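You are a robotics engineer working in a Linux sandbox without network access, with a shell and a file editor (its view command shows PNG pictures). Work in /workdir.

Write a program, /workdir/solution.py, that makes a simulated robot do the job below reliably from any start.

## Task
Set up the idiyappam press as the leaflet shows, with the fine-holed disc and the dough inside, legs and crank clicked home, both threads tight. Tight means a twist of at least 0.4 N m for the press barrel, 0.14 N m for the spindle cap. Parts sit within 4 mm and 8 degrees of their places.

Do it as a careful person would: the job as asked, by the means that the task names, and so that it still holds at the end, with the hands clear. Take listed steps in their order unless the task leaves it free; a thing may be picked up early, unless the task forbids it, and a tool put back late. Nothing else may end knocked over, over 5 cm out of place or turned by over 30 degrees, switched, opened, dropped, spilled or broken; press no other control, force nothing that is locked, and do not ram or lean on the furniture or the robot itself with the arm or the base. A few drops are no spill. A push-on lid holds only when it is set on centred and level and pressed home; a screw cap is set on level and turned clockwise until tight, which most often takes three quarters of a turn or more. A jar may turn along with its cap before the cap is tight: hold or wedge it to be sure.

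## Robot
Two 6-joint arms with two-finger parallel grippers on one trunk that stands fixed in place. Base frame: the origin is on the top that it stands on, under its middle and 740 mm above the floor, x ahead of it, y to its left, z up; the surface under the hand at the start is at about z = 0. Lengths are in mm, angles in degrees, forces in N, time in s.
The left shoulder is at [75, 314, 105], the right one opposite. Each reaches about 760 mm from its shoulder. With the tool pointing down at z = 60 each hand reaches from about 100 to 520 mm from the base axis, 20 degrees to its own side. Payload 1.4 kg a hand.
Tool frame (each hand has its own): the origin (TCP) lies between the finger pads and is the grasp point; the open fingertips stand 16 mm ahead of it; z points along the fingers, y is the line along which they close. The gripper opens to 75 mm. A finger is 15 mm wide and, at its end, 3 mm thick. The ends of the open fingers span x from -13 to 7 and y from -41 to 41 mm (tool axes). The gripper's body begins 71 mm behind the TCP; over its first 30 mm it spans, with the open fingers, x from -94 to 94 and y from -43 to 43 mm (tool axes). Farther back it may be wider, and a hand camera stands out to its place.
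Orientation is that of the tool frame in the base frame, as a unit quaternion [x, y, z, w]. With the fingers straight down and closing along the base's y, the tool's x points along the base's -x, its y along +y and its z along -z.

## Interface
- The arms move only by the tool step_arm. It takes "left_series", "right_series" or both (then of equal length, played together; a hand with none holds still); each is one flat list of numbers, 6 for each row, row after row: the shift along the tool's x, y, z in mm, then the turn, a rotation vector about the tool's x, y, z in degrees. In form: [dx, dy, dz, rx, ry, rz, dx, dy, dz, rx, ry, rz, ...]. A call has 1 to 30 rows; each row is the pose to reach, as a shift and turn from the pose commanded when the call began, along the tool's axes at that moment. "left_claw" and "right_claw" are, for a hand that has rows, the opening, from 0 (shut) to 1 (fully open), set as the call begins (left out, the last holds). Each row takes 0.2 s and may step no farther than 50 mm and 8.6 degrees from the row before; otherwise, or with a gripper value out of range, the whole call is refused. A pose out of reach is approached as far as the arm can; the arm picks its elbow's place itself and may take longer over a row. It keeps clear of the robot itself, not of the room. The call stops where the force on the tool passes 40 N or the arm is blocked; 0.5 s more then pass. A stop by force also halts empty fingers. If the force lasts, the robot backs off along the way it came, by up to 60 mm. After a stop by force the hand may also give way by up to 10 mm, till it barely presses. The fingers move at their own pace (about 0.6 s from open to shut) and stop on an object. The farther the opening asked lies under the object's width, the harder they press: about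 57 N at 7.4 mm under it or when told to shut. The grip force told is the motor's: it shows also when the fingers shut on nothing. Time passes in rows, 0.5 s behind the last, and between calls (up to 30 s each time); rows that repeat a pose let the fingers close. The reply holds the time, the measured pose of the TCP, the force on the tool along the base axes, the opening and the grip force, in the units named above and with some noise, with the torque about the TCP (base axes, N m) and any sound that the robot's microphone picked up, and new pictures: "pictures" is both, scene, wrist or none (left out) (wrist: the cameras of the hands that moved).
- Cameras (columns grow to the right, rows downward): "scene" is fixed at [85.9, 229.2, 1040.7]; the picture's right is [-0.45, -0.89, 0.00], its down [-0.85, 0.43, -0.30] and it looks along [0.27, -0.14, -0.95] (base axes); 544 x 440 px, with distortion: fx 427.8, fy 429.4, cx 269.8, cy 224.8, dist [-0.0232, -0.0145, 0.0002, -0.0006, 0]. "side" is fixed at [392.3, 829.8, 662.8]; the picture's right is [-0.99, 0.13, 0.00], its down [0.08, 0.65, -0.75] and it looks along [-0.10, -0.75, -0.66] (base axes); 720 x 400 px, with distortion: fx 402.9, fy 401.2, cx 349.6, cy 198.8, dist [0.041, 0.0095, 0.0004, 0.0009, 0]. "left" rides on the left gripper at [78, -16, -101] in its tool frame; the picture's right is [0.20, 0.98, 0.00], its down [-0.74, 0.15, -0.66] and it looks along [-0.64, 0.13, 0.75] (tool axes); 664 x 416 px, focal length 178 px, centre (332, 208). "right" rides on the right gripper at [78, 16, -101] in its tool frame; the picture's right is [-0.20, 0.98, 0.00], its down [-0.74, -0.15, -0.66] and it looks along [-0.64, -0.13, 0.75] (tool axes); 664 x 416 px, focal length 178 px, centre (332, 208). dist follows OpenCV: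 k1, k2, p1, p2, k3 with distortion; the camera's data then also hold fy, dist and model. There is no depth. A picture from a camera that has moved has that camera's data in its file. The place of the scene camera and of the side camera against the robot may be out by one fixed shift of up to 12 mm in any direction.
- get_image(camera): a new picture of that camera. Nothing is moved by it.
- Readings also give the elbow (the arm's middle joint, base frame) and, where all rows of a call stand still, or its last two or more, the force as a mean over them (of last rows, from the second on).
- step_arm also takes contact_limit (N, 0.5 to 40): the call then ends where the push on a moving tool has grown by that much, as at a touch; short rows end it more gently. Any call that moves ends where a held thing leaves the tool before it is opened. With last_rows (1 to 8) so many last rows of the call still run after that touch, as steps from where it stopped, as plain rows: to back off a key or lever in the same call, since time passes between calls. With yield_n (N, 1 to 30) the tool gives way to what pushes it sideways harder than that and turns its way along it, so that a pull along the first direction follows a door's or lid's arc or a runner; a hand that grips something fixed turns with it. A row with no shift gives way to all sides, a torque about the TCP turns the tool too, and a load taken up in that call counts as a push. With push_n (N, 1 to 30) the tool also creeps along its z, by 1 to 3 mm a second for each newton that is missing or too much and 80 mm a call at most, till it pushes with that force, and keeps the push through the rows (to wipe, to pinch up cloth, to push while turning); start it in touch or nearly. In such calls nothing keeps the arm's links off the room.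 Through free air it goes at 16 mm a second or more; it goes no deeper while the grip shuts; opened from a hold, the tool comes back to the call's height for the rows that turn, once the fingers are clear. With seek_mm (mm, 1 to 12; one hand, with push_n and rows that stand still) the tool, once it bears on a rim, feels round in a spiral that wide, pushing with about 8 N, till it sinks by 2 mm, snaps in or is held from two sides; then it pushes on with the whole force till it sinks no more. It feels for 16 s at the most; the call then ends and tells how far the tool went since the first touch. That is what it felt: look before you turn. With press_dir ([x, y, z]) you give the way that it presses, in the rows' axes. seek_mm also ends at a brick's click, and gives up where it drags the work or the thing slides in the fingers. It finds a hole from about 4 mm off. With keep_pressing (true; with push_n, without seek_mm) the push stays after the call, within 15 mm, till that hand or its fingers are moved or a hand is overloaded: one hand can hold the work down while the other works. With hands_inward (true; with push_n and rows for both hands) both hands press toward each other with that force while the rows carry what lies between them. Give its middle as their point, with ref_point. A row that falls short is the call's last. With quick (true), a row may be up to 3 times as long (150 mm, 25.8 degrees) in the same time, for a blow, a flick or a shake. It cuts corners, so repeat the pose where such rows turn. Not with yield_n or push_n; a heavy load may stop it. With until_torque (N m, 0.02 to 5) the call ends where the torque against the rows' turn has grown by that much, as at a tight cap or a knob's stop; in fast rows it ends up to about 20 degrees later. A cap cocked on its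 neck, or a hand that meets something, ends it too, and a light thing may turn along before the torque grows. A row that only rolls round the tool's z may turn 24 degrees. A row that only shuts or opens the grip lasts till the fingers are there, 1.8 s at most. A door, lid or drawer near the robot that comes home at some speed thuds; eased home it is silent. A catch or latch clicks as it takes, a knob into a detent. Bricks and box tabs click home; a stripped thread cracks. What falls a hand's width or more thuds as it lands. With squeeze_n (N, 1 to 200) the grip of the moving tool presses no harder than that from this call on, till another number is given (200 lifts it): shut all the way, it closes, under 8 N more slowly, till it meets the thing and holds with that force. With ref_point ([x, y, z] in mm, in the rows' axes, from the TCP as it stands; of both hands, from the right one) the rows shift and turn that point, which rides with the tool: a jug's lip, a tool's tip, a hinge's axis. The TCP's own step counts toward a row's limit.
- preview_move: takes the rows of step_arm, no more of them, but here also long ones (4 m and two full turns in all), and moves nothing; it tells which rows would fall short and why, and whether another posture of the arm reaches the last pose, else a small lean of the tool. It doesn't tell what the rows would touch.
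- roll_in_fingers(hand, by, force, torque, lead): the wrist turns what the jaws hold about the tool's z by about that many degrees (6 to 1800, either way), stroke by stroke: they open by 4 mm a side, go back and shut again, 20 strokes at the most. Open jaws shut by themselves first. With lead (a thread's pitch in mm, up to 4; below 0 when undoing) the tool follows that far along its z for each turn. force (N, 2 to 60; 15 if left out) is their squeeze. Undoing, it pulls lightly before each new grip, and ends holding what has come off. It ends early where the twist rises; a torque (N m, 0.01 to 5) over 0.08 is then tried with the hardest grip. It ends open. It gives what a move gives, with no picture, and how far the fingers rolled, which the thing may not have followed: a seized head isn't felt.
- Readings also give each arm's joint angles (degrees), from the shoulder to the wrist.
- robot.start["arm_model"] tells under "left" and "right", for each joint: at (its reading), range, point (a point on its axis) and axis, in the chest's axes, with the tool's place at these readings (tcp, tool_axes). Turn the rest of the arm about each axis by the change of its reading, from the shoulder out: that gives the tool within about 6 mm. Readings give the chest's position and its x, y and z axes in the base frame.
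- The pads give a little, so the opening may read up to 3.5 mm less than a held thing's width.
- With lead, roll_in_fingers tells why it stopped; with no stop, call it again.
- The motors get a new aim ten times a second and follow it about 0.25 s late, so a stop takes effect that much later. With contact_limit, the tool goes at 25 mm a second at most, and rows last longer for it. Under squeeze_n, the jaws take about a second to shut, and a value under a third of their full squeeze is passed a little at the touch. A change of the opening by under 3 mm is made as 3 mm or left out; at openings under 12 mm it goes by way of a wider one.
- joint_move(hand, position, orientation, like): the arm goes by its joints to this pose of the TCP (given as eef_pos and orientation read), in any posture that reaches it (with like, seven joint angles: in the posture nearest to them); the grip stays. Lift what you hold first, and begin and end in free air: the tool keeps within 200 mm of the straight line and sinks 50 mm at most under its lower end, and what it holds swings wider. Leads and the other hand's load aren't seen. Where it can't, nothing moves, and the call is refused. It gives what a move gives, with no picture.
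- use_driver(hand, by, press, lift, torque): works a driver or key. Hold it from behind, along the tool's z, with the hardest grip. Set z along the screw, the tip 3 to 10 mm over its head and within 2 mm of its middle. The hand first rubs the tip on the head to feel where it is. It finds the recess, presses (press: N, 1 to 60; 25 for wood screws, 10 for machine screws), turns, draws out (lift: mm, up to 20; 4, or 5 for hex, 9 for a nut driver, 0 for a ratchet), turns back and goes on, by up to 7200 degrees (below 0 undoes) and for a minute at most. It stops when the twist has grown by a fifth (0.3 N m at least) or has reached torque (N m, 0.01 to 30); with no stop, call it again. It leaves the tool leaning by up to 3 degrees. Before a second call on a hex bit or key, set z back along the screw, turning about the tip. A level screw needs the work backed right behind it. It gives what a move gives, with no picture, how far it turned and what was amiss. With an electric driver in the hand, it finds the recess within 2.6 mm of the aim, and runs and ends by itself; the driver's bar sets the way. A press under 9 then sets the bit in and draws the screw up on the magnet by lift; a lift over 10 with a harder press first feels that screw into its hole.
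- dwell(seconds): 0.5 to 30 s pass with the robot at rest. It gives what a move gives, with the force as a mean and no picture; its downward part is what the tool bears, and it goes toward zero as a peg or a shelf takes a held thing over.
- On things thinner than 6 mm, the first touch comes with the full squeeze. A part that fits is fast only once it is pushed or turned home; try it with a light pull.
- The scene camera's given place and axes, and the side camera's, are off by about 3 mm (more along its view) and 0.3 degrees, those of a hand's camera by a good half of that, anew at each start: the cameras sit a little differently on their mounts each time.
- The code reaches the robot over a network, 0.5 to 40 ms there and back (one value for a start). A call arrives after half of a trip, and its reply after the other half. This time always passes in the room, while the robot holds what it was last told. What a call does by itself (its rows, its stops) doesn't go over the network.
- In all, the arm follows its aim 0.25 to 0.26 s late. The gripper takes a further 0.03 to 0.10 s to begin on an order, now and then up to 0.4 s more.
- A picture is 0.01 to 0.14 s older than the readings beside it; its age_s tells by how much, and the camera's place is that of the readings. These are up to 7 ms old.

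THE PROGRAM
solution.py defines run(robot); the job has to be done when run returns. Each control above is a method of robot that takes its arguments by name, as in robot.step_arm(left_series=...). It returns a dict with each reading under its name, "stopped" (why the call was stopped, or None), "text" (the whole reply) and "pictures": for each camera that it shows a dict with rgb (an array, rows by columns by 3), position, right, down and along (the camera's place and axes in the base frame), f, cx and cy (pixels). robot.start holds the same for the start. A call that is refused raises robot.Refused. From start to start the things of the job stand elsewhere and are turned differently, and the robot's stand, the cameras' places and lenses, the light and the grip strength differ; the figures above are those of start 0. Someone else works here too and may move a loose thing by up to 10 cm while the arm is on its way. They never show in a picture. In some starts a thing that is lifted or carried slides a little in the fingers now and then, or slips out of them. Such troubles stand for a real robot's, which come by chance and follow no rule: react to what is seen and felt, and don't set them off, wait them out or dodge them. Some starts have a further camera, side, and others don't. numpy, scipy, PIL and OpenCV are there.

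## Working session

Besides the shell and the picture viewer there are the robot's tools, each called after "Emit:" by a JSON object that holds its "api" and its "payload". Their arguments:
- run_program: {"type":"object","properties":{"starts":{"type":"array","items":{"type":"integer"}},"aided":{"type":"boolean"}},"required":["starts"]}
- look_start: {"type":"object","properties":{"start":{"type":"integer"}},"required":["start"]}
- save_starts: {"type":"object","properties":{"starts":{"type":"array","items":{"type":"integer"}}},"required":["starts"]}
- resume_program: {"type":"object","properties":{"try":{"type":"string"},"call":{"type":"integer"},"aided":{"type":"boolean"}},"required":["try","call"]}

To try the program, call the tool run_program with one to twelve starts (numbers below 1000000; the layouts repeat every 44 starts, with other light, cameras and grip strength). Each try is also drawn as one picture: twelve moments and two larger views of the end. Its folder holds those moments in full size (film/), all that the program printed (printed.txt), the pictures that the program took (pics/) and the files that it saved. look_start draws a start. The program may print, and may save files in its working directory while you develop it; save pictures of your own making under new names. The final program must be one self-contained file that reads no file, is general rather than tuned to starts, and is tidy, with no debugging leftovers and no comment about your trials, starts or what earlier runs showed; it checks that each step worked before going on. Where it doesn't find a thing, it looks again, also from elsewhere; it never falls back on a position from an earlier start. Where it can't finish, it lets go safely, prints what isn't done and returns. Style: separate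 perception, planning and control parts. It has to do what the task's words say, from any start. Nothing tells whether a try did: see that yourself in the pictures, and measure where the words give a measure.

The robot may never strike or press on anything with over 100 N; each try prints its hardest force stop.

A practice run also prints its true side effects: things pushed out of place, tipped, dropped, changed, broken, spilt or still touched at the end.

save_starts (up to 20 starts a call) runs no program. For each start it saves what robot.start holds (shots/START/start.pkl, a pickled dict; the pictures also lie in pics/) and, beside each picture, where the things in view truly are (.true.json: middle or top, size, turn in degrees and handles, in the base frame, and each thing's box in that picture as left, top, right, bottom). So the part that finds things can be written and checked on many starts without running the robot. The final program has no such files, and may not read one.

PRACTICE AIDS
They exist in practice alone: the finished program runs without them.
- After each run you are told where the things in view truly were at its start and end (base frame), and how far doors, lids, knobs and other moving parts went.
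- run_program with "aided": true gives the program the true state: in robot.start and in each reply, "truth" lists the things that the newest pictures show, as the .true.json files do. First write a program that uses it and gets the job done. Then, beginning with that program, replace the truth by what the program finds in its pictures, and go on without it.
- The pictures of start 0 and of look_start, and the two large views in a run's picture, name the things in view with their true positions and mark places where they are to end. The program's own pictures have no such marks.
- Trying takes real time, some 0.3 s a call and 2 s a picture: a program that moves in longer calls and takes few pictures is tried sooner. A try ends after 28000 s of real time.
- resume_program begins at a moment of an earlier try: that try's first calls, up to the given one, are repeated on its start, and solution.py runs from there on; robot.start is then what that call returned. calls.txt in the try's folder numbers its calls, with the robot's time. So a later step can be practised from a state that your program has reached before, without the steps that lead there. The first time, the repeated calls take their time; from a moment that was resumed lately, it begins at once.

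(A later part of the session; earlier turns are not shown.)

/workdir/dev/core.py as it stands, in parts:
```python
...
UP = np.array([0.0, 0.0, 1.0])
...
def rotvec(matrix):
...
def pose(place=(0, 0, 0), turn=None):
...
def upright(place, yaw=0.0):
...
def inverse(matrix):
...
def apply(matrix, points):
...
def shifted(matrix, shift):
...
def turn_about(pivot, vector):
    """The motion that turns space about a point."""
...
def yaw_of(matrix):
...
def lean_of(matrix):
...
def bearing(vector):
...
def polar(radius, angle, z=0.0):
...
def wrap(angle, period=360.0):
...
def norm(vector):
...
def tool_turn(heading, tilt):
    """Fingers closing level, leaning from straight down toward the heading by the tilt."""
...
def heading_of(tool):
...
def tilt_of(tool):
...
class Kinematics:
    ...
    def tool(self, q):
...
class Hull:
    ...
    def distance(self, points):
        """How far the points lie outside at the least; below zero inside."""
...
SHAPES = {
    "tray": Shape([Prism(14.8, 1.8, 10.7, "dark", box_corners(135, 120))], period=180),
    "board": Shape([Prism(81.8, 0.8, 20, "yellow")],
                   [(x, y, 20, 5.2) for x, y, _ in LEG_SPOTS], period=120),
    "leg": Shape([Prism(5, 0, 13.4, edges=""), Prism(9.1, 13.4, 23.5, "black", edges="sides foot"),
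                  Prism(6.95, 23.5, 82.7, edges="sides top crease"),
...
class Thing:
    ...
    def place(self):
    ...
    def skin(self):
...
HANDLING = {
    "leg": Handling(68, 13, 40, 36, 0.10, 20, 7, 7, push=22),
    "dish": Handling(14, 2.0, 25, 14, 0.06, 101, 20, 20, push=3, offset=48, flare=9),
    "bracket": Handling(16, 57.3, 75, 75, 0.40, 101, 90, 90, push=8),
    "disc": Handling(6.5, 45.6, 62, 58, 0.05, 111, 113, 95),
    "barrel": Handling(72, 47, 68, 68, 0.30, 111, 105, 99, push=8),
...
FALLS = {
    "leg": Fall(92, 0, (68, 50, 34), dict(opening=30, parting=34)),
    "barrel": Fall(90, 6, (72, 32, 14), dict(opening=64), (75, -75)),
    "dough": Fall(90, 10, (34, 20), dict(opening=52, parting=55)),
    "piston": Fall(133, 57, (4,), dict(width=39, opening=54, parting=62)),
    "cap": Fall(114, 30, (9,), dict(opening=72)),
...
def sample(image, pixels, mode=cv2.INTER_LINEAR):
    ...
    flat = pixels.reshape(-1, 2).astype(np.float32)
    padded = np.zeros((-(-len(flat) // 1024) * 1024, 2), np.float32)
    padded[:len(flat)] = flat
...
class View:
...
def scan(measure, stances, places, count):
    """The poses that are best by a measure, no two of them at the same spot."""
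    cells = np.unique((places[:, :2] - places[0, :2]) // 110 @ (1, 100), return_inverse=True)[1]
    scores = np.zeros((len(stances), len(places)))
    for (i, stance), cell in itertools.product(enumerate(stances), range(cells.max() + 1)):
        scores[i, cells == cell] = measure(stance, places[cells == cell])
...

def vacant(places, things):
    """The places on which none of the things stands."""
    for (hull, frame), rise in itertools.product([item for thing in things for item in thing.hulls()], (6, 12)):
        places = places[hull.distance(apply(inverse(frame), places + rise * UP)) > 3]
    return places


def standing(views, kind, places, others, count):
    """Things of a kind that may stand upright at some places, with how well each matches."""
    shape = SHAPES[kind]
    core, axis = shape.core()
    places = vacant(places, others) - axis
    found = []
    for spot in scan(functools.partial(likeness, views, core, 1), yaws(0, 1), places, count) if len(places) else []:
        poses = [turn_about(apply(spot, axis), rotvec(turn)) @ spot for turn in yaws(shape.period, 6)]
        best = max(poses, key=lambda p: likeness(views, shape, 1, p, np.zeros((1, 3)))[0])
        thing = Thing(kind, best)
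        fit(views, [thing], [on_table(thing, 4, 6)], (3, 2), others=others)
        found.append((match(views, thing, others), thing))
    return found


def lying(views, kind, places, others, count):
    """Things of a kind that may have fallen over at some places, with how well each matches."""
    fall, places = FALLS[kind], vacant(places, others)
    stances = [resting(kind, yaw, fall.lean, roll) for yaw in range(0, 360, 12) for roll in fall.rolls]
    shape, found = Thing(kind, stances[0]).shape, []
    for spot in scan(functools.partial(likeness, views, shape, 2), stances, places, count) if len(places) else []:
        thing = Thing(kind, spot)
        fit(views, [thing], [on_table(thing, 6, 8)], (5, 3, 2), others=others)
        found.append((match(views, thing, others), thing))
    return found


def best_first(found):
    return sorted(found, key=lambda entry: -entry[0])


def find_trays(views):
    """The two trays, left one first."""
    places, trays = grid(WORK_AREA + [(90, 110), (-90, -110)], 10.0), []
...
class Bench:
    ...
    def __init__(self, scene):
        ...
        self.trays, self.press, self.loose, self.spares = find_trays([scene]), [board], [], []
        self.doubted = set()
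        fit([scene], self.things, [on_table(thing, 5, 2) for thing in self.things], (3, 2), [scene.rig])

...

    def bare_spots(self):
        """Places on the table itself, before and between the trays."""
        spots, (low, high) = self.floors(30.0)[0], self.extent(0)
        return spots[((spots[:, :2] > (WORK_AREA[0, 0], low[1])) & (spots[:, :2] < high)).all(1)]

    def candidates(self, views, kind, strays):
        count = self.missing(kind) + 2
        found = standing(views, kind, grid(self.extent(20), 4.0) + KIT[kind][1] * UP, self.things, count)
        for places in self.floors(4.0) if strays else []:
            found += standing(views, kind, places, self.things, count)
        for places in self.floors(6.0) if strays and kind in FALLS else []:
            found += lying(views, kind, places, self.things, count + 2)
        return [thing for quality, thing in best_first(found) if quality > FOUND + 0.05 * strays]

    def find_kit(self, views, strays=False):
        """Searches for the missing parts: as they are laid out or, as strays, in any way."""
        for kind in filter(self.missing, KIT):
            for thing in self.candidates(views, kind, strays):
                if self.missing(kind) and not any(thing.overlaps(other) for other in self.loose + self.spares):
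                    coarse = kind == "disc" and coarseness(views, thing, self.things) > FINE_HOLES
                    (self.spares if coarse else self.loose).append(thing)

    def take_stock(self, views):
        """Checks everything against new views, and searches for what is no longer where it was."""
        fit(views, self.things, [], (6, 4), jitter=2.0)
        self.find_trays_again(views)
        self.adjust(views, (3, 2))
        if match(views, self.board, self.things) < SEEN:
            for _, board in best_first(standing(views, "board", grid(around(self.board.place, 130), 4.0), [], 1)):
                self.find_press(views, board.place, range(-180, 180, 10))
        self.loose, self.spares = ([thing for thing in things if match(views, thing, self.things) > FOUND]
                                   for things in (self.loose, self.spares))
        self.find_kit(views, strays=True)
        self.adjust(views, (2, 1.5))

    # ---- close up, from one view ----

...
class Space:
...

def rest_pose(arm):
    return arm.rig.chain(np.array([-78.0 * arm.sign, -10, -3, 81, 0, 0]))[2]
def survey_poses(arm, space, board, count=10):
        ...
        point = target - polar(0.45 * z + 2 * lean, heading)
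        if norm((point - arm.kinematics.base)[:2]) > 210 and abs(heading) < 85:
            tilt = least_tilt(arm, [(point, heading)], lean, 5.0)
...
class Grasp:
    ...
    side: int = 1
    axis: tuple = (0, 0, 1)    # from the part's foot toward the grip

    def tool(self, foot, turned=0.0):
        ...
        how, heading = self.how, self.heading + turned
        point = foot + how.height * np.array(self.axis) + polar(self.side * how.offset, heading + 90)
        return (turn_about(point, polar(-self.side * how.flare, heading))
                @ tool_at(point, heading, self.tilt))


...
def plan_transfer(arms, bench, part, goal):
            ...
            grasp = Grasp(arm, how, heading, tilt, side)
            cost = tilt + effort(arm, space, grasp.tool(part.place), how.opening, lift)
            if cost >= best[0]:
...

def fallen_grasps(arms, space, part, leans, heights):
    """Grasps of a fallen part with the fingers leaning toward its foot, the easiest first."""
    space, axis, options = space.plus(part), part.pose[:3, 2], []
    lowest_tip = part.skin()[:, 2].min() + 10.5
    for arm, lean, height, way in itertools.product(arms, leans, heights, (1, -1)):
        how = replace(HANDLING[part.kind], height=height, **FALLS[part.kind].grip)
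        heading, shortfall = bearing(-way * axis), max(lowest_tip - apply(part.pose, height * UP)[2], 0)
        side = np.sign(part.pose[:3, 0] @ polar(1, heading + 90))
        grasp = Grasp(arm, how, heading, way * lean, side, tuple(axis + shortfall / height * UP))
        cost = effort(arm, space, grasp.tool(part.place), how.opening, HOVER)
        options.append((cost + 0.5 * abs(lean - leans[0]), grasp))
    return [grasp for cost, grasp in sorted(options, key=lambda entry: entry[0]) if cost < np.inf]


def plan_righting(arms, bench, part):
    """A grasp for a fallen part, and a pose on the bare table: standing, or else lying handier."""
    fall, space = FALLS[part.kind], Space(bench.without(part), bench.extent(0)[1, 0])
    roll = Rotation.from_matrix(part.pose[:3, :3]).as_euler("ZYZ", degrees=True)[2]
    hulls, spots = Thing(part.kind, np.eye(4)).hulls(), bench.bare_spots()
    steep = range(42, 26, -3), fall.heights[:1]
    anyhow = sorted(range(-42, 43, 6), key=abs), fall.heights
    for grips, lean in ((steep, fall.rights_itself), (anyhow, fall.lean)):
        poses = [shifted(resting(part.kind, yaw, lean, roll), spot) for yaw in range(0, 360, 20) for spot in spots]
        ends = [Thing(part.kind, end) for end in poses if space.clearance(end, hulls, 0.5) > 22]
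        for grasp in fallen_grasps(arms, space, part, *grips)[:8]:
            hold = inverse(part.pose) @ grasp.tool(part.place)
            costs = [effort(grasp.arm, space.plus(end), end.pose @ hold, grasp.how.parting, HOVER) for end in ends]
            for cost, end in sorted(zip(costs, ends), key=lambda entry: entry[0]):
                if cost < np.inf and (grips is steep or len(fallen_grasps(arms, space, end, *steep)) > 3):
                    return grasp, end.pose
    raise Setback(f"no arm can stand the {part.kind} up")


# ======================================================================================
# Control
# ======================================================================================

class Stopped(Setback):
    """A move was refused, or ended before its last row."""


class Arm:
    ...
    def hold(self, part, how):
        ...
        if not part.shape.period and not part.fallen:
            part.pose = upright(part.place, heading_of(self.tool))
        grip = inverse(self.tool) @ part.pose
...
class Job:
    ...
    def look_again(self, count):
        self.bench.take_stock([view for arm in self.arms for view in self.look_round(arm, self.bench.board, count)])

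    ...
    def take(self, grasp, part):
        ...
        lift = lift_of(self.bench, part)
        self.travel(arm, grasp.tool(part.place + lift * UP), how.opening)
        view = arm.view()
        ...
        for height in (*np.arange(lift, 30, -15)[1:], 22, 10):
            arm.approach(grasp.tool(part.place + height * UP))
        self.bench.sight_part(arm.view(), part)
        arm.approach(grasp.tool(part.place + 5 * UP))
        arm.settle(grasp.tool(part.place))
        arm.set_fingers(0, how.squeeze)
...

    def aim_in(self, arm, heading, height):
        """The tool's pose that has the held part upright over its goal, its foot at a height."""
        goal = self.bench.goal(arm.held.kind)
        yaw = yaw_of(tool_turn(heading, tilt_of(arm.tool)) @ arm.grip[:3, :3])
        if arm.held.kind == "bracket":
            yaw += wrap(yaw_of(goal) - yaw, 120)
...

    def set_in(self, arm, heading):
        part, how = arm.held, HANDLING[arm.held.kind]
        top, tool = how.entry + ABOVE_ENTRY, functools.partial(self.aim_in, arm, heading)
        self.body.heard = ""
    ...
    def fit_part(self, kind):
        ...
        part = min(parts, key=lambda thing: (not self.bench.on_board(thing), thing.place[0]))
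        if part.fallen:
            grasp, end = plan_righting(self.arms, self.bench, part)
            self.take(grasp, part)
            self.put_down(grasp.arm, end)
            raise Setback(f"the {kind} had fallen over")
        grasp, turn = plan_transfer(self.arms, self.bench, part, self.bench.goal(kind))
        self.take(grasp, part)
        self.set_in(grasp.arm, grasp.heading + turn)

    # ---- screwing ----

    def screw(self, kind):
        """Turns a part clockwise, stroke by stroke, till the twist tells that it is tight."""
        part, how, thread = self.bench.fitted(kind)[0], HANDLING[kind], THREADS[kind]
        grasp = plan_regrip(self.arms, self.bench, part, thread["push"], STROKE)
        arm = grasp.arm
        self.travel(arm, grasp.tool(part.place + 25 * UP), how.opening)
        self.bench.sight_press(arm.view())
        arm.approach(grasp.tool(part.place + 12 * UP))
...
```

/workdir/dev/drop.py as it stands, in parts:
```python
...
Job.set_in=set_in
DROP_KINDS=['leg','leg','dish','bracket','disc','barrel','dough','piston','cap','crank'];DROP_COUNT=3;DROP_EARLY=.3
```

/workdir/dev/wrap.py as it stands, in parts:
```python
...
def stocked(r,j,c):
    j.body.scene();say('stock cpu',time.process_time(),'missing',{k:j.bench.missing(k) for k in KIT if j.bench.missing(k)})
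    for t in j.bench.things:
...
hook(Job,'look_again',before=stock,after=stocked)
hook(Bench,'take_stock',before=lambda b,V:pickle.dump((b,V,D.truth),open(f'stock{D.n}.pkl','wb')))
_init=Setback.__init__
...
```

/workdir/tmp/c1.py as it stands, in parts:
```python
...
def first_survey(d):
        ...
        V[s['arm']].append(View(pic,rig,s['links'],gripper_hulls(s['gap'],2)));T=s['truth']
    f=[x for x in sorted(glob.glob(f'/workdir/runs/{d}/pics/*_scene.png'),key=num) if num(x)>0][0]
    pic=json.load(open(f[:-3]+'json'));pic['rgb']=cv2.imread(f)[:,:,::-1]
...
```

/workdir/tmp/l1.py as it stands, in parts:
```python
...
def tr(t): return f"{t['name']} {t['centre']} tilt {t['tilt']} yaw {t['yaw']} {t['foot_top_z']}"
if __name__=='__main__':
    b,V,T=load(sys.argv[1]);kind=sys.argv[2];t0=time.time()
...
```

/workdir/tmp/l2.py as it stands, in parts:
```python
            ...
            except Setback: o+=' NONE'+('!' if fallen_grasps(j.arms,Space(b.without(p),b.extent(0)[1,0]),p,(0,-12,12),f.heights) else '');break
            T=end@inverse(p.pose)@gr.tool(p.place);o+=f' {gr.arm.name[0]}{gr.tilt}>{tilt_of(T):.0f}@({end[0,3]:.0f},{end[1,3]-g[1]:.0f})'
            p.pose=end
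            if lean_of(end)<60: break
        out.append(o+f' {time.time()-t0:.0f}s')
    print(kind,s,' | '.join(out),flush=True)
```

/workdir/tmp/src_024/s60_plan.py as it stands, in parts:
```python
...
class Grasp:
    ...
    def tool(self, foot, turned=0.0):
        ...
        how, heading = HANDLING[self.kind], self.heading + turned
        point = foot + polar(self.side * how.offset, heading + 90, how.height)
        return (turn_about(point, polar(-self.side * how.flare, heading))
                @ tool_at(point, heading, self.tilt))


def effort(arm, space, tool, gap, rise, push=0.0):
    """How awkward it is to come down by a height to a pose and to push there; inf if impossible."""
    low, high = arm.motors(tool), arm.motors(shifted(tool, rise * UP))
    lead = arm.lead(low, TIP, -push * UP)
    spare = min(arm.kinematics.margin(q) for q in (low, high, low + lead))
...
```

View /workdir/tmp/a.png

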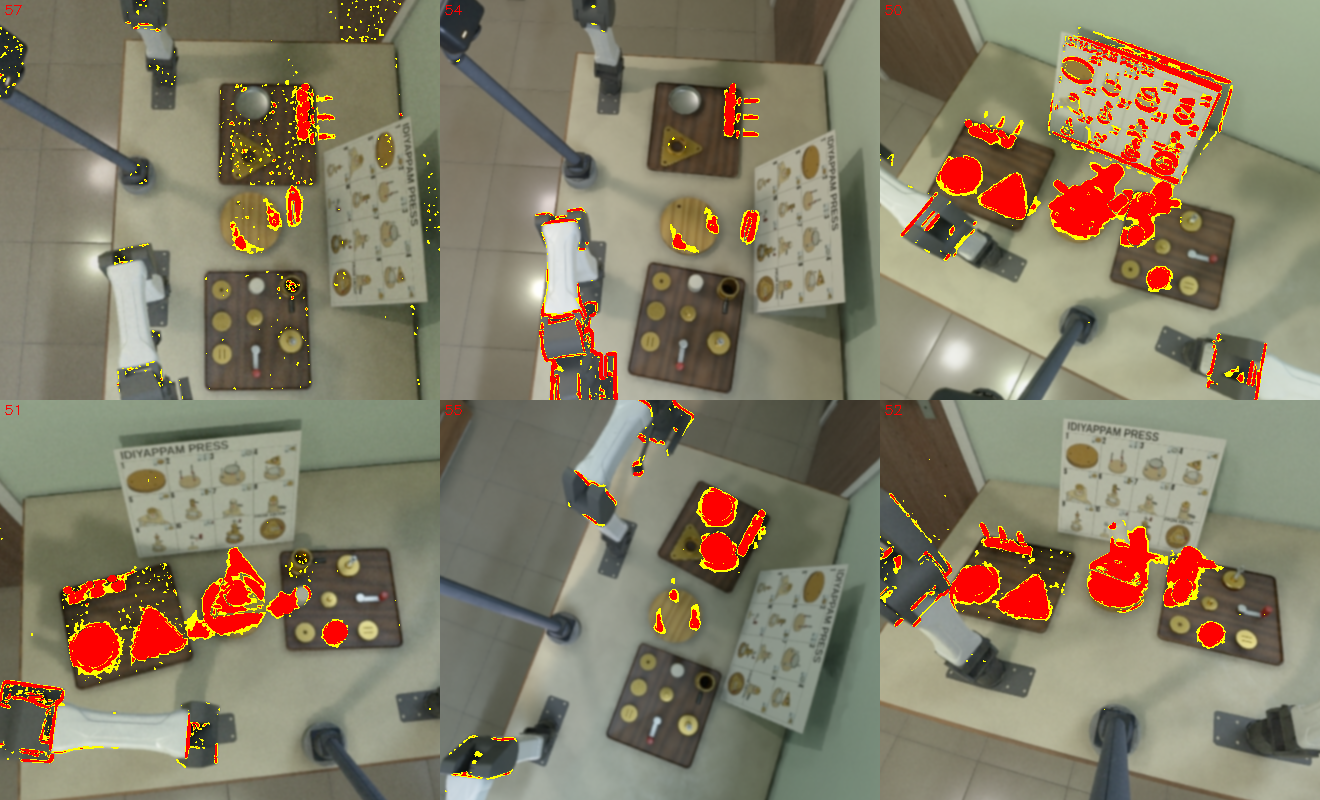

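```bash
cd /workdir; export OMP_NUM_THREADS=1; cat > tmp/leaf.py <<'E'
import pickle,sys,glob,numpy as np
for d in sys.argv[1:]:
    f=open(d+'/rec.pkl','rb');last={};out=[]
    while True:
        try: n,name,kw,r=pickle.load(f)
        except EOFError: break
        for t in r.get('truth') or []:
            if 'leaf' in t['name'] or 'instruc' in t['name']:
                k=t['name'];v=(*t['centre'],t['yaw'])
                if k not in last or np.abs(np.subtract(v,last[k])).max()>1.5: out.append((n,v));last[k]=v
    print(d[5:],out[:6])
E
python tmp/leaf.py runs/02[3-6]*
```

```text
023_start0 [(9, (619.0, 62.0, 133.0, -90.0))]
023_start1 [(9, (606.0, 179.0, 133.0, -90.0))]
023_start4 [(1, (567.0, 98.0, 133.0, -90.0))]
023_start5 [(2, (615.0, -130.0, 133.0, -90.0))]
023_start6 [(9, (565.0, 120.0, 133.0, -90.0))]
023_start7 [(9, (618.0, 200.0, 133.0, -89.0))]
023_start8 [(9, (619.0, 77.0, 133.0, -90.0))]
023_start9 [(2, (615.0, -130.0, 133.0, -90.0))]
024_start10 [(1, (603.0, -166.0, 133.0, -91.0))]
024_start11 [(9, (615.0, 170.0, 133.0, -90.0))]
024_start12 [(1, (616.0, -152.0, 133.0, -91.0))]
024_start13 [(2, (613.0, -130.0, 133.0, -89.0))]
024_start14 [(9, (615.0, 70.0, 133.0, -90.0))]
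024_start15 [(1, (615.0, 170.0, 133.0, -90.0))]
024_start16 [(2, (621.0, -118.0, 133.0, -89.0))]
024_start17 [(9, (615.0, 170.0, 133.0, -90.0))]
025_start15 [(1, (615.0, 170.0, 133.0, -90.0))]
025_start16 [(2, (621.0, -118.0, 133.0, -89.0))]
025_start44 [(8, (619.0, 62.0, 133.0, -90.0))]
025_start45 [(8, (606.0, 179.0, 133.0, -90.0))]
025_start46 [(10, (609.0, 142.0, 133.0, -89.0))]
025_start47 [(2, (617.0, -8.0, 133.0, -91.0))]
025_start48 [(1, (567.0, 98.0, 133.0, -90.0))]
025_start49 [(2, (615.0, -130.0, 133.0, -90.0))]
026_start50 [(8, (565.0, 120.0, 133.0, -90.0)), (262, (575.0, 121.0, 133.0, -88.0))]
026_start51 [(8, (618.0, 200.0, 133.0, -89.0))]
026_start52 [(10, (619.0, 77.0, 133.0, -90.0))]
026_start53 [(2, (615.0, -130.0, 133.0, -90.0))]
026_start54 [(1, (603.0, -166.0, 133.0, -91.0))]
026_start55 [(8, (615.0, 170.0, 133.0, -90.0))]
026_start56 [(1, (616.0, -152.0, 133.0, -91.0))]
026_start57 [(2, (613.0, -130.0, 133.0, -89.0))]
```

```bash
cd /workdir; export OMP_NUM_THREADS=1; awk '$1>=236 && $1<=264' runs/026_start50/out.txt | cut -c1-190; grep -c "" runs/026_start50/out.txt; grep found runs/026_start50/out.txt | head -3; python - <<'E'
import pickle
f=open('runs/026_start50/rec.pkl','rb')
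while True:
    try: n,name,kw,r=pickle.load(f)
    except EOFError: break
    for t in r.get('truth') or []:
        if 'leaf' in t['name'] and (n==8 or 225<n<265): print(n,t if n==8 else t['centre'])
E
```

```text
 237  travel left [100.8 548.  232.7] 78 24 gap 74.9
 238  travel right [ 262.7 -228.8  165. ] 85 26 gap 75.0
 240  travel right [ 264.2 -190.1  165. ] 28 8 gap 75.0
 242  travel right [ 198.  -135.3  165. ] -15 26 gap 75.0
 244  travel right [204.7 -47.8 165. ] 60 28 gap 75.0
 246  travel right [255.5  60.5 165. ] 4 28 gap 75.0
 248  travel right [187.3 104.3 165. ] 73 18 gap 75.0
 250  travel right [ 102.2 -570.6  233.5] -76 25 gap 75.0
 251  stock cpu 166.42 missing {}
 251  NEW board@[269.1 120.7  -0. ] err[-1.9 -8.3 -0. ] yaw0.7 tilt 0.0/0
 251  NEW barrel@[353.3 -23.1   4. ] err[-1.  -9.3 -0. ] yaw2.2 tilt 0.0/0
 251  === STEP 6 barrel clock 392.4 cpu 166.42
 252  travel left [353.3 -23.1 121. ] -48 13 gap 67.9
 253  sight_part 0.64 barrel@[353.  -22.7   4.1] err[-1.3 -8.9  0.1] yaw0.8 tilt 0.0/0 trim [ 0.6  0.6 -1.5  1.7 -0.9 -0.8]
 254  approach z 98.12 miss [-0.7  0.3 -9.4] [ 0.6  0.8 -0.2] F [-0.3  0.2 -0.2] gap 67.9
 255  approach z 86.12 miss [-0.7 -0.8  0.2] [-0.3 -0.1 -0.3] F [ 3.7 -4.   2.1] gap 67.9
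 256  sight_part 0.6 barrel@[353.1 -22.8   4.2] err[-1.2 -8.9  0.2] yaw0.9 tilt 0.0/0 trim [ 0.5 -0.7 -0.5  1.  -2.6 -1.4]
 257  approach z 81.21 miss [-0.3 -0.1 -1.2] [-0.1 -0.2 -0.1] F [ 0.6 -2.3  1.9] gap 67.9
 258  approach z 76.21 miss [-0.1  0.7  0.8] [ 0.3 -0.   0. ] F [-3.1  2.4 -1.2] gap 67.9
 259  fingers 0 -> 47.5
 261  DROP barrel [289.7  95.5 173. ]
 262  !!! SETBACK dropped on purpose
 264  travel left [100.8 548.  232.7] 78 24 gap 59.5
 264  LOOK AGAIN 7
689
  47  found tray@[273.3 406.5   0. ] err[-1.7 -8.5  0. ] yaw-0.2 tilt 0.0/0
  47  found tray@[ 290.5 -157.8   -0. ] err[-1.5 -9.8 -0. ] yaw0.1 tilt 0.0/0
  47  found board@[269.4 120.2  -0. ] err[-1.6 -8.8 -0. ] yaw0.3 tilt 0.0/0
8 {'name': 'press leaflet', 'centre': [565.0, 120.0, 133.0], 'size': [420.0, 193.0, 265.0], 'yaw': -90.0, 'tilt': 0, 'foot_top_z': [0.0, 265.0]}
227 [565.0, 120.0, 133.0]
228 [565.0, 120.0, 133.0]
229 [565.0, 120.0, 133.0]
230 [565.0, 120.0, 133.0]
231 [565.0, 120.0, 133.0]
232 [565.0, 120.0, 133.0]
233 [565.0, 120.0, 133.0]
234 [565.0, 120.0, 133.0]
235 [565.0, 120.0, 133.0]
236 [565.0, 120.0, 133.0]
246 [565.0, 120.0, 133.0]
247 [565.0, 120.0, 133.0]
252 [565.0, 120.0, 133.0]
253 [565.0, 120.0, 133.0]
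254 [565.0, 120.0, 133.0]
255 [565.0, 120.0, 133.0]
256 [565.0, 120.0, 133.0]
257 [565.0, 120.0, 133.0]
258 [565.0, 120.0, 133.0]
259 [565.0, 120.0, 133.0]
260 [565.0, 120.0, 133.0]
261 [565.0, 120.0, 133.0]
262 [575.0, 121.0, 133.0]
263 [575.0, 121.0, 133.0]
```

```bash
cd /workdir; export OMP_NUM_THREADS=1; python - <<'E'
import sys;sys.path.insert(0,'tools')
from ed import *
f='src/s40_search.py'
cut(f,'def vacant(','def best_first','''def vacant(places, things):
    """The places on which none of the things stands."""
    hulls = [item for thing in things for item in thing.hulls()]
    for (hull, frame), rise in itertools.product(hulls, (6, 12)):
        places = places[hull.distance(apply(inverse(frame), places + rise * UP)) > 3]
    return places


def changed(before, after, places):
    """The places near which two views of a fixed camera differ."""
    old, new = (np.log(cv2.GaussianBlur(view.image, (0, 0), 0.8) + 10) for view in (before, after))
    share = cv2.blur((abs(new - old).max(-1) > 0.2).astype(np.float32), (9, 9))
    return places[sample(share, after.project(places + 6 * UP)) > 0.15]


def standing(views, kind, places, others, count):
    """Things of a kind that may stand upright at some places, with how well each matches."""
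    shape, found = SHAPES[kind], []
    core, axis = shape.core()
    measure = functools.partial(likeness, views, core, 1)
    for spot in scan(measure, yaws(0, 1), vacant(places, others) - axis, count):
        poses = [turn_about(apply(spot, axis), rotvec(turn)) @ spot for turn in yaws(shape.period, 6)]
        thing = Thing(kind, max(poses, key=lambda p: likeness(views, shape, 1, p, np.zeros((1, 3)))[0]))
        fit(views, [thing], [on_table(thing, 4, 6)], (3, 2), others=others)
        found.append((match(views, thing, others), thing))
    return found


def lying(views, kind, places, others, count):
    """Things of a kind that may have fallen over at some places, with how well each matches."""
    fall, found = FALLS[kind], []
    stances = [resting(kind, yaw, fall.lean, roll) for yaw in range(0, 360, 12) for roll in fall.rolls]
    measure = functools.partial(likeness, views, Thing(kind, stances[0]).shape, 2)
    for spot in scan(measure, stances, vacant(places, others), count):
        thing = Thing(kind, spot)
        fit(views, [thing], [on_table(thing, 6, 8)], (5, 3, 2), others=others)
        found.append((match(views, thing, others), thing))
    return found


def dropped(views, kind, places, others, count):
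    """Things of a kind that may have landed at some places in any way, also aslant on an edge."""
    found = lying(views, kind, places, others, count + 2) if kind in FALLS else []
    if kind != "leg":
        found += standing(views, kind, places, others, count)
    for thing in [Thing(kind, level.pose) for _, level in found]:
        freedom = Freedom([thing], (5, 5, 5, 10, 10, 6), pose(thing.skin().mean(0)))
        fit(views, [thing], [freedom], (8, 5, 3, 2), others=others)
        found.append((match(views, thing, others) - 0.12, thing))
    return found


''')
sub(f,'''    """The poses that are best by a measure, no two of them at the same spot."""
''','''    """The poses that are best by a measure, no two of them at the same spot."""
    if not len(places):
        return []
''')
f='src/s30_vision.py'
sub(f,'''    padded = np.zeros((-(-len(flat) // 1024) * 1024, 2), np.float32)''','''    padded = np.zeros(((len(flat) // 1024 + 1) * 1024, 2), np.float32)''')
f='src/s50_bench.py'
sub(f,'''        self.doubted = set()
''','''        self.first_scene, self.doubted = scene, set()
''')
cut(f,'    def bare_spots','    # ---- close up','''    def bare_spots(self):
        """Places on the table itself, before and between the trays."""
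        spots, (low, high) = self.floors(30.0)[0], self.extent(0)
        return spots[((spots[:, :2] > (WORK_AREA[0, 0], low[1])) & (spots[:, :2] < high)).all(1)]

    def find_kit(self, views, floors=(), credit=0.0):
        """Searches for the missing parts: as they are laid out and, on some floors, as dropped."""
        for kind in filter(self.missing, KIT):
            count, trays = self.missing(kind) + 2, grid(self.extent(20), 4.0) + KIT[kind][1] * UP
            found = standing(views, kind, trays, self.things, count)
            found += [(quality + credit, thing) for places in floors
                      for quality, thing in dropped(views, kind, places, self.things, count)]
            for quality, thing in best_first(found):
                if (quality > FOUND and self.missing(kind)
                        and not any(map(thing.overlaps, self.loose + self.spares))):
                    coarse = kind == "disc" and coarseness(views, thing, self.things) > FINE_HOLES
                    (self.spares if coarse else self.loose).append(thing)

    def take_stock(self, views, scene):
        """Checks everything against new views, and searches for what is no longer where it was."""
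        fit(views, self.things, [], (6, 4), jitter=2.0)
        self.find_trays_again(views)
        self.adjust(views, (3, 2))
        if match(views, self.board, self.things) < SEEN:
            found = standing(views, "board", grid(around(self.board.place, 130), 4.0), [], 3)
            self.find_press(views, best_first(found)[0][1].place, range(-180, 180, 10))
        gone = [thing for thing in self.things if match(views, thing, self.things) < FOUND]
        self.loose = [thing for thing in self.loose if thing not in gone]
        self.spares = [thing for thing in self.spares if thing not in gone]
        floors = self.floors(4.0)
        self.find_kit(views, [changed(self.first_scene, scene, places) for places in floors], 0.06)
        self.find_kit(views, floors, -0.05)
        self.adjust(views, (2, 1.5))

''')
f='src/s60_plan.py'
sub(f,'''    axis: tuple = (0, 0, 1)    # from the part's foot toward the grip
''','''    raised: float = 0.0        # of the tip, to keep the fingers off the table
''')
sub(f,'''        point = foot + how.height * np.array(self.axis) + polar(self.side * how.offset, heading + 90)
        return (turn_about(point, polar(-self.side * how.flare, heading))
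                @ tool_at(point, heading, self.tilt))
''','''        point = foot + polar(self.side * how.offset, heading + 90, how.height)
        return (turn_about(point, polar(-self.side * how.flare, heading))
                @ tool_at(point, heading, self.tilt))

    def on(self, part, rise=0.0):
        """The tool's pose at a height over its grip on a part, however that leans."""
        height = self.how.height
        return self.tool(apply(part.pose, height * UP) + (self.raised + rise - height) * UP)
''')
sub(f,'effort(arm, space, grasp.tool(part.place), how.opening, lift)','effort(arm, space, grasp.on(part), how.opening, lift)')
cut(f,'def fallen_grasps',None,'''def fallen_grasps(arms, space, part, leans, heights):
    """Grasps of a fallen part with the fingers leaning toward its foot, the easiest first."""
    space, options = space.plus(part), []
    lowest_tip = part.skin()[:, 2].min() + TIP_DEPTH + 2.5
    for arm, lean, height, way in itertools.product(arms, leans, heights, (1, -1)):
        how = replace(HANDLING[part.kind], height=height, **FALLS[part.kind].grip)
        heading = bearing(-way * part.pose[:3, 2])
        side = np.sign(part.pose[:3, 0] @ polar(1, heading + 90))
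        shortfall = max(lowest_tip - apply(part.pose, height * UP)[2], 0)
        grasp = Grasp(arm, how, heading, way * lean, side, shortfall)
        cost = effort(arm, space, grasp.on(part), how.opening, HOVER)
        options.append((cost + 0.5 * abs(lean - leans[0]), grasp))
    return [grasp for cost, grasp in sorted(options, key=lambda entry: entry[0]) if cost < np.inf]


def set_downs(arms, bench, space, part, lean):
    """Poses with a lean in which a part may be left; a leg stands only in its hole."""
    if part.kind == "leg" and lean == 0:
        return [bench.goal("leg") @ turn for turn in yaws(360, 20)]
    roll = Rotation.from_matrix(part.pose[:3, :3]).as_euler("ZYZ", degrees=True)[2]
    spots = [spot for spot in bench.bare_spots()
             if all(norm((spot - arm.kinematics.base)[:2]) > CLOSEST_REACH for arm in arms)]
    poses = [shifted(resting(part.kind, yaw, lean, roll), spot)
             for yaw in range(0, 360, 20) for spot in spots]
    return [end for end in poses if space.clearance(end, Thing(part.kind, np.eye(4)).hulls(), 0.5) > 22]


def plan_righting(arms, bench, part):
    """A grasp for a fallen part, and a pose to bring it to: standing, or else lying handier."""
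    fall, space = FALLS[part.kind], Space(bench.without(part), bench.extent(0)[1, 0])
    steep = range(42, 26, -3), fall.heights[:1]
    anyhow = sorted(range(-42, 43, 6), key=abs), fall.heights
    for grips, lean in ((steep, fall.rights_itself), (anyhow, fall.lean)):
        ends = [Thing(part.kind, end) for end in set_downs(arms, bench, space, part, lean)]
        for grasp in fallen_grasps(arms, space, part, *grips)[:8]:
            hold, how = inverse(part.pose) @ grasp.on(part), grasp.how
            costs = [effort(grasp.arm, space.plus(end), end.pose @ hold, how.parting, HOVER,
                            how.push * bench.on_board(end)) for end in ends]
            for cost, end in sorted(zip(costs, ends), key=lambda entry: entry[0]):
                if cost < np.inf and (grips is steep or len(fallen_grasps(arms, space, end, *steep)) > 3):
                    return grasp, end
    raise Setback(f"no arm can stand the {part.kind} up")
''')
sub(f,'''def rest_pose(arm):''','''CLOSEST_REACH = 210.0      # from an arm's foot, at which its hand works freely


def rest_pose(arm):''')
sub(f,'[:2]) > 210 and abs','[:2]) > CLOSEST_REACH and abs')
f='src/s70_control.py'
sub(f,'''            part.pose = upright(part.place, heading_of(self.tool))''','''            part.pose = part.pose @ upright((0, 0, 0), heading_of(self.tool) - yaw_of(part.pose))''')
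f='src/s80_job.py'
sub(f,'''        self.bench.take_stock([view for arm in self.arms for view in self.look_round(arm, self.bench.board, count)])''','''        views = [view for arm in self.arms for view in self.look_round(arm, self.bench.board, count)]
        self.bench.take_stock(views, self.body.scene())''')
sub(f,'grasp.tool(part.place + lift * UP), how.opening)','grasp.on(part, lift), how.opening)')
sub(f,'''            arm.approach(grasp.tool(part.place + height * UP))
        self.bench.sight_part(arm.view(), part)
        arm.approach(grasp.tool(part.place + 5 * UP))
        arm.settle(grasp.tool(part.place))''','''            arm.approach(grasp.on(part, height))
        self.bench.sight_part(arm.view(), part)
        arm.approach(grasp.on(part, 5))
        arm.settle(grasp.on(part))''')
sub(f,'''    def aim_in(self, arm, heading, height):''','''    def aim_in(self, arm, yaw, height):''')
sub(f,'''        yaw = yaw_of(tool_turn(heading, tilt_of(arm.tool)) @ arm.grip[:3, :3])
''','')
sub(f,'def set_in(self, arm, heading):','def set_in(self, arm, yaw):')
sub(f,'self.aim_in, arm, heading)','self.aim_in, arm, yaw)')
cut(f,'        if part.fallen:\n            grasp, end','    # ---- screwing','''        if part.fallen:
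            self.right(part)
            return
        grasp, turn = plan_transfer(self.arms, self.bench, part, self.bench.goal(kind))
        self.take(grasp, part)
        self.set_in(grasp.arm, yaw_of(part.pose) + turn)

    def right(self, part):
        """Takes up a fallen part; unless it can go straight in, it is put down to be taken anew."""
        grasp, end = plan_righting(self.arms, self.bench, part)
        self.take(grasp, part)
        if self.bench.on_board(end):
            self.set_in(grasp.arm, yaw_of(end.pose))
        else:
            self.put_down(grasp.arm, end.pose)
            raise Setback(f"the {part.kind} had fallen over")

''')
sub('dev/wrap.py','before=lambda b,V:pickle.dump((b,V,D.truth)','before=lambda b,V,S:pickle.dump((b,V,D.truth,S)')
sub('dev/wrap.py','    j.body.scene();say(\'stock cpu\'','    say(\'stock cpu\'')
E
python tools/build.py
cat > tmp/l4.py <<'E'
import sys;sys.path.insert(0,'tmp')
from l1 import *
import core,os
num=lambda x:int(x.split('/')[-1].split('_')[0])
def stock(f):
    d=os.path.dirname(f);L=load(f)
    if len(L)==4: return L
    b,V,T=L;P=[x for x in sorted(glob.glob(d+'/pics/*_scene.png'),key=num) if num(x)>0]
    N=sorted(int(x.split('stock')[1][:-4]) for x in glob.glob(d+'/stock*'));k=N.index(int(f.split('stock')[1][:-4]))
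    rig=load(d+'/step0.pkl')[1].body.scene_rig;first=1 if d.endswith('52') else 0
    def view(p):
        pic=json.load(open(p[:-3]+'json'));pic['rgb']=cv2.imread(p)[:,:,::-1];return View(pic,rig)
    b.first_scene=view(P[first]);return b,V,T,view(P[min(first+1+k,len(P)-1)])
if __name__=='__main__':
  ims=[]
  for f in sys.argv[1:]:
    b,V,T,S=stock(f);t0=time.time();old=set(b.things);bf=best_first;log=[]
    def show(x):
        r=bf(x);log.append([f'{t.kind} {q:.2f}@{t.place.round()}/{lean_of(t.pose):.0f}' for q,t in r[:4]]);return r
    core.best_first=show;b.take_stock(V,S);core.best_first=bf
    print(f[5:],round(time.time()-t0),'missing',{k:b.missing(k) for k in KIT if b.missing(k)})
    for l in log: print('    ',*l)
    for p in set(b.things)-old:
        X=p.skin().mean(0);c=[t for t in T if NAMES.get(t['name'])==p.kind]
        print('  NEW',p.kind,X.round(),round(lean_of(p.pose)),tr(min(c,key=lambda t:norm(t['centre']-X))) if c else None)
        W=sorted([v for v in V if v.visible(X[None],b.without(p))[0]],key=lambda v:norm(v.eye-X))[:2];ims+=[crop(v,X,55,2,[p],b.things) for v in W]
  if ims: sheet(ims,6)
E
for s in 50 51 52 53 54 55 56 57; do echo $s $(ls runs/026_start$s/stock* | sed 's/.*stock//;s/.pkl//' | sort -n) / $(grep -h DROP runs/026_start$s/printed.txt | awk '{print $2,$3}'); done
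```

```text
50 250 294 355 576 607 642 665 692 723 758 / 261 barrel 547 dough
51 219 254 293 320 351 386 425 / 190 disc
52 475 519 / 444 dough 488 piston
53 86 519 / 57 leg 489 cap
54 86 177 212 251 278 309 344 383 / 57 leg
55 85 205 240 279 306 337 372 411 / 56 leg 176 dish
56 443 505 541 565 593 625 661 / 413 dough
57 86 177 212 251 278 309 344 383 / 57 leg
```

```bash
cd /workdir; export OMP_NUM_THREADS=1; python tmp/l4.py runs/026_start50/stock{250,576}.pkl runs/026_start51/stock219.pkl runs/026_start52/stock475.pkl runs/026_start53/stock519.pkl runs/026_start54/stock{86,177}.pkl runs/026_start55/stock{85,205}.pkl runs/026_start56/stock443.pkl runs/026_start57/stock86.pkl 2>&1 | cut -c1-220
```

```text
026_start50/stock250.pkl 50 missing {}
     barrel 0.68@[353. -23.   4.]/0 barrel 0.62@[353. -23.   4.]/0 barrel 0.56@[352. -23.   4.]/1 barrel 0.56@[353. -23.   4.]/1
  NEW barrel [356. -34.  47.] 0 press barrel [358.0, -35.0, 44.0] tilt 0 yaw -80.0 [4.0, 84.0]
026_start50/stock576.pkl 24 missing {}
     dough 0.74@[367.  24.  19.]/90 dough 0.62@[367.  24.  18.]/87 dough 0.51@[488. 171.  19.]/90 dough 0.46@[489. 106.  19.]/90
  NEW dough [339.  34.  19.] 90 rice dough roll [344.0, 42.0, 19.0] tilt 90 yaw -111.0 [-3.0, 41.0]
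026_start51/stock219.pkl 7 missing {}
     disc 0.76@[353.  47.  12.]/20 disc 0.76@[353.  47.  12.]/20 disc 0.50@[358.  45.   4.]/0 disc 0.42@[370. 113.  20.]/0
  NEW disc [353.  46.  14.] 20 fine-holed disc [348.0, 40.0, 14.0] tilt 160 yaw 66.0 [2.0, 26.0]
026_start52/stock475.pkl 26 missing {}
     dough 0.42@[ 500. -128.   23.]/90 dough 0.42@[531.  41.  19.]/90 dough 0.41@[ 513. -176.   19.]/90 dough 0.41@[ 500. -176.   23.]/90
  NEW dough [501. -98.  23.] 90 rice dough roll [360.0, 73.0, 193.0] tilt 59 yaw -104.0 [158.0, 227.0]
026_start53/stock519.pkl 15 missing {}
     cap 0.67@[ 441. -379.    4.]/0 cap 0.29@[ 427. -375.    4.]/0 cap 0.28@[ 435. -360.    4.]/0 cap 0.26@[439. 164.   4.]/0
  NEW cap [ 442. -379.   34.] 0 spindle cap [436.0, -370.0, 39.0] tilt 0 yaw -87.0 [4.0, 74.0]
026_start54/stock86.pkl 80 missing {'leg': 1}
     leg 0.24@[399. -59.  10.]/92 leg 0.24@[460. 115.  10.]/92 leg 0.22@[444. 123.  14.]/92 leg 0.22@[406. -49.  10.]/92
     leg 0.25@[502. -39.  10.]/92 leg 0.25@[ 501. -167.   10.]/92 leg 0.23@[ 504. -215.   10.]/92 leg 0.23@[ 503. -147.   10.]/92
026_start54/stock177.pkl 20 missing {}
     leg 0.50@[493. -78.  10.]/92 leg 0.39@[493. -78.  10.]/91 leg 0.36@[492. -79.  10.]/92 leg 0.35@[ 468. -182.   10.]/92
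  NEW leg [ 482. -122.    8.] 92 press leg [491.0, -131.0, 8.0] tilt 92 yaw 168.0 [-7.0, 23.0]
026_start55/stock85.pkl 4 missing {}
026_start55/stock205.pkl 10 missing {}
     dish 0.50@[358. 390.   8.]/4 dish 0.50@[358. 390.   8.]/4 dish 0.42@[360. 393.   4.]/0 dish 0.36@[360. 393.   4.]/0
  NEW dish [358. 390.  18.] 4 noodle dish [363.0, 396.0, 17.0] tilt 5 yaw -110.0 [2.0, 32.0]
026_start56/stock443.pkl 27 missing {}
     dough 0.87@[ 427. -284.   23.]/90 dough 0.76@[ 427. -284.   22.]/88 dough 0.76@[ 427. -284.   22.]/88 dough 0.49@[ 439. -282.   23.]/90
  NEW dough [ 398. -288.   23.] 90 rice dough roll [404.0, -296.0, 23.0] tilt 90 yaw -82.0 [1.0, 45.0]
026_start57/stock86.pkl 15 missing {}
     leg 0.45@[434. -40.  10.]/92 leg 0.39@[443. -44.  10.]/92 leg 0.37@[433. -41.  11.]/96 leg 0.36@[427. -42.  10.]/92
  NEW leg [434. -85.   8.] 92 press leg [427.0, -80.0, 8.0] tilt 92 yaw 177.0 [-6.0, 23.0]
```

```bash
cd /workdir; export OMP_NUM_THREADS=1; python - <<'E'
import sys;sys.path.insert(0,'tools')
from ed import *
f='src/s40_search.py'
cut(f,'def dropped(','def best_first','''def dropped(views, kind, places, others, count):
    """Things of a kind that may have landed at some places in any way, also aslant on an edge."""
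    found = lying(views, kind, places, others, count + 2) if kind in FALLS else []
    if kind != "leg":
        found += standing(views, kind, places, others, count)
    for quality, level in found[:]:
        thing = Thing(kind, level.pose)
        freedom = Freedom([thing], (5, 5, 5, 10, 10, 6), pose(thing.skin().mean(0)))
        fit(views, [thing], [freedom], (8, 5, 3, 2), others=others)
        if match(views, thing, others) > quality + 0.1 and norm(rotvec(thing.pose @ inverse(level.pose))) > 3:
            found.append((match(views, thing, others), thing))
    faint = 0.14 * (kind == "leg")         # a lying leg mirrors what it lies on
    return [(quality + faint, thing) for quality, thing in found]


''')
f='src/s50_bench.py'
sub(f,'floors=(), credit=0.0','floors=(), doubt=0.0')
sub(f,'quality + credit','quality - doubt')
sub(f,'for places in floors], 0.06)','for places in floors], 0.08)')
sub(f,'floors, -0.05)','floors, 0.18)')
sub('tmp/l2.py',"T=end@inverse(p.pose)@gr.tool(p.place)","end=end.pose;T=end@inverse(p.pose)@gr.on(p)")
sub('tmp/l2.py',"            if lean_of(end)<60: break","""            if lean_of(end)<60:
                if kind!='leg':
                    p.pose=upright(end[:3,3]*(1,1,0),yaw_of(end))
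                    try: plan_transfer(j.arms,b,p,b.goal(kind));o+=' ok'
                    except Setback: o+=' UNREACH'
                break""")
E
python tools/build.py; python tmp/l4.py runs/026_start50/stock250.pkl runs/026_start51/stock219.pkl runs/026_start55/stock205.pkl runs/026_start57/stock86.pkl 2>&1 | cut -c1-220;  timeout 480 python tmp/l2.py 1 leg dough barrel
```

```text
026_start50/stock250.pkl 56 missing {}
     barrel 0.62@[353. -23.   4.]/0 barrel 0.54@[353. -23.   4.]/1 barrel 0.54@[353. -23.   4.]/0 barrel 0.22@[355. -37.   4.]/0
  NEW barrel [356. -34.  47.] 0 press barrel [358.0, -35.0, 44.0] tilt 0 yaw -80.0 [4.0, 84.0]
026_start51/stock219.pkl 9 missing {}
     disc 0.74@[353.  47.  12.]/20 disc 0.74@[353.  47.  12.]/20 disc 0.39@[352.  50.  14.]/0 disc 0.36@[358.  45.   4.]/0
  NEW disc [353.  46.  14.] 20 fine-holed disc [348.0, 40.0, 14.0] tilt 160 yaw 66.0 [2.0, 26.0]
026_start55/stock205.pkl 10 missing {}
     dish 0.48@[358. 390.   8.]/4 dish 0.48@[358. 390.   8.]/4 dish 0.36@[360. 393.   4.]/0 dish 0.28@[360. 393.   4.]/0
  NEW dish [358. 390.  18.] 4 noodle dish [363.0, 396.0, 17.0] tilt 5 yaw -110.0 [2.0, 32.0]
026_start57/stock86.pkl 15 missing {}
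     leg 0.45@[434. -40.  10.]/92 leg 0.39@[443. -44.  10.]/92 leg 0.36@[427. -42.  10.]/92 leg 0.33@[ 426. -118.   10.]/92
  NEW leg [434. -85.   8.] 92 press leg [427.0, -80.0, 8.0] tilt 92 yaw 177.0 [-6.0, 23.0]
leg 15 (403,219,4) l36>-56@(273,-57) 0s | (331,111,0) l0>0@(141,-17) r33>-59@(273,-57) 1s
leg 16 (474,119,0) l-18>-18@(112,134) r33>-59@(286,57) 2s | (360,29,20) r0>0@(164,19) l30>-62@(286,57) 2s
leg 44 (410,185,4) l0>0@(159,15) r36>-56@(336,-56) 2s | (422,269,4) l0>0@(159,15) r36>-56@(336,-56) 2s
leg 45 (405,266,4) l0>0@(149,-0) l-27>65@(339,56) 2s | (441,194,4) l-27>65@(339,56) 0s
leg 46 (364,269,4) l39>-53@(296,56) 0s | (412,263,4) NONE 1s
leg 48 (414,88,0) l39>-53@(261,-54) 0s | (342,274,4) l42>-50@(261,-54) 0s
leg 49 (380,11,20) r0>0@(148,-29) l39>-53@(314,60) 2s | (530,287,0) NONE 1s
dough 15 (193,-112,0) r36>-44@(168,-180) ok 3s | (355,-166,4) r42>-38@(159,-117) ok 1s
dough 16 (348,-114,0) r0>0@(142,-23) l42>-38@(182,59) ok 4s | (324,-180,4) r-30>50@(184,56) ok 2s
dough 44 (350,-157,4) r12>12@(147,-22) l42>-38@(156,37) ok 5s | (260,-43,0) l-12>-12@(195,-49) l42>-38@(156,37) ok 5s
dough 45 (327,-165,4) r0>0@(128,-273) l42>-38@(199,-43) ok 4s | (405,-153,4) l6>6@(158,-15) r39>-41@(176,-251) ok 4s
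dough 46 (472,-110,0) NONE 1s | (346,-74,20) NONE 1s
dough 48 (378,-100,0) NONE 1s | (312,-214,4) r39>-41@(182,-74) ok 1s
dough 49 (380,-54,20) NONE 1s | (332,-78,20) NONE 1s
barrel 15 (499,-87,0) l18>18@(133,-53) r33>-51@(163,-168) ok 3s | (433,-63,0) r42>-42@(159,-66) ok 1s
barrel 16 (420,-55,0) r6>6@(170,94) r39>-45@(156,-370) ok 3s | (444,-55,0) r27>-57@(152,-371) ok 1s
barrel 44 (398,-235,4) r27>-57@(152,-196) ok 2s | (434,-181,4) r6>6@(127,-123) l42>-42@(222,71) ok 4s
barrel 45 (435,-214,4) r33>-51@(171,-241) ok 2s | (513,-82,0) NONE 2s
barrel 46 (442,-55,0) NONE 2s | (394,-169,4) r0>0@(117,-118) l42>-42@(142,320) ok 3s
barrel 48 (450,-110,0) NONE 1s | (390,-86,0) NONE 1s
barrel 49 (446,-67,0) r6>6@(131,140) r42>-42@(170,-358) ok 4s | (482,-73,0) r42>-42@(170,-358) ok 2s
```

```bash
cd /workdir; export OMP_NUM_THREADS=1; sed -i 's/DROP_COUNT=3/DROP_COUNT=2/' dev/drop.py; python tools/build.py dev/wrap.py dev/drop.py; python -c "import ast;ast.parse(open('solution.py').read())"
```

```text
(no output)
```

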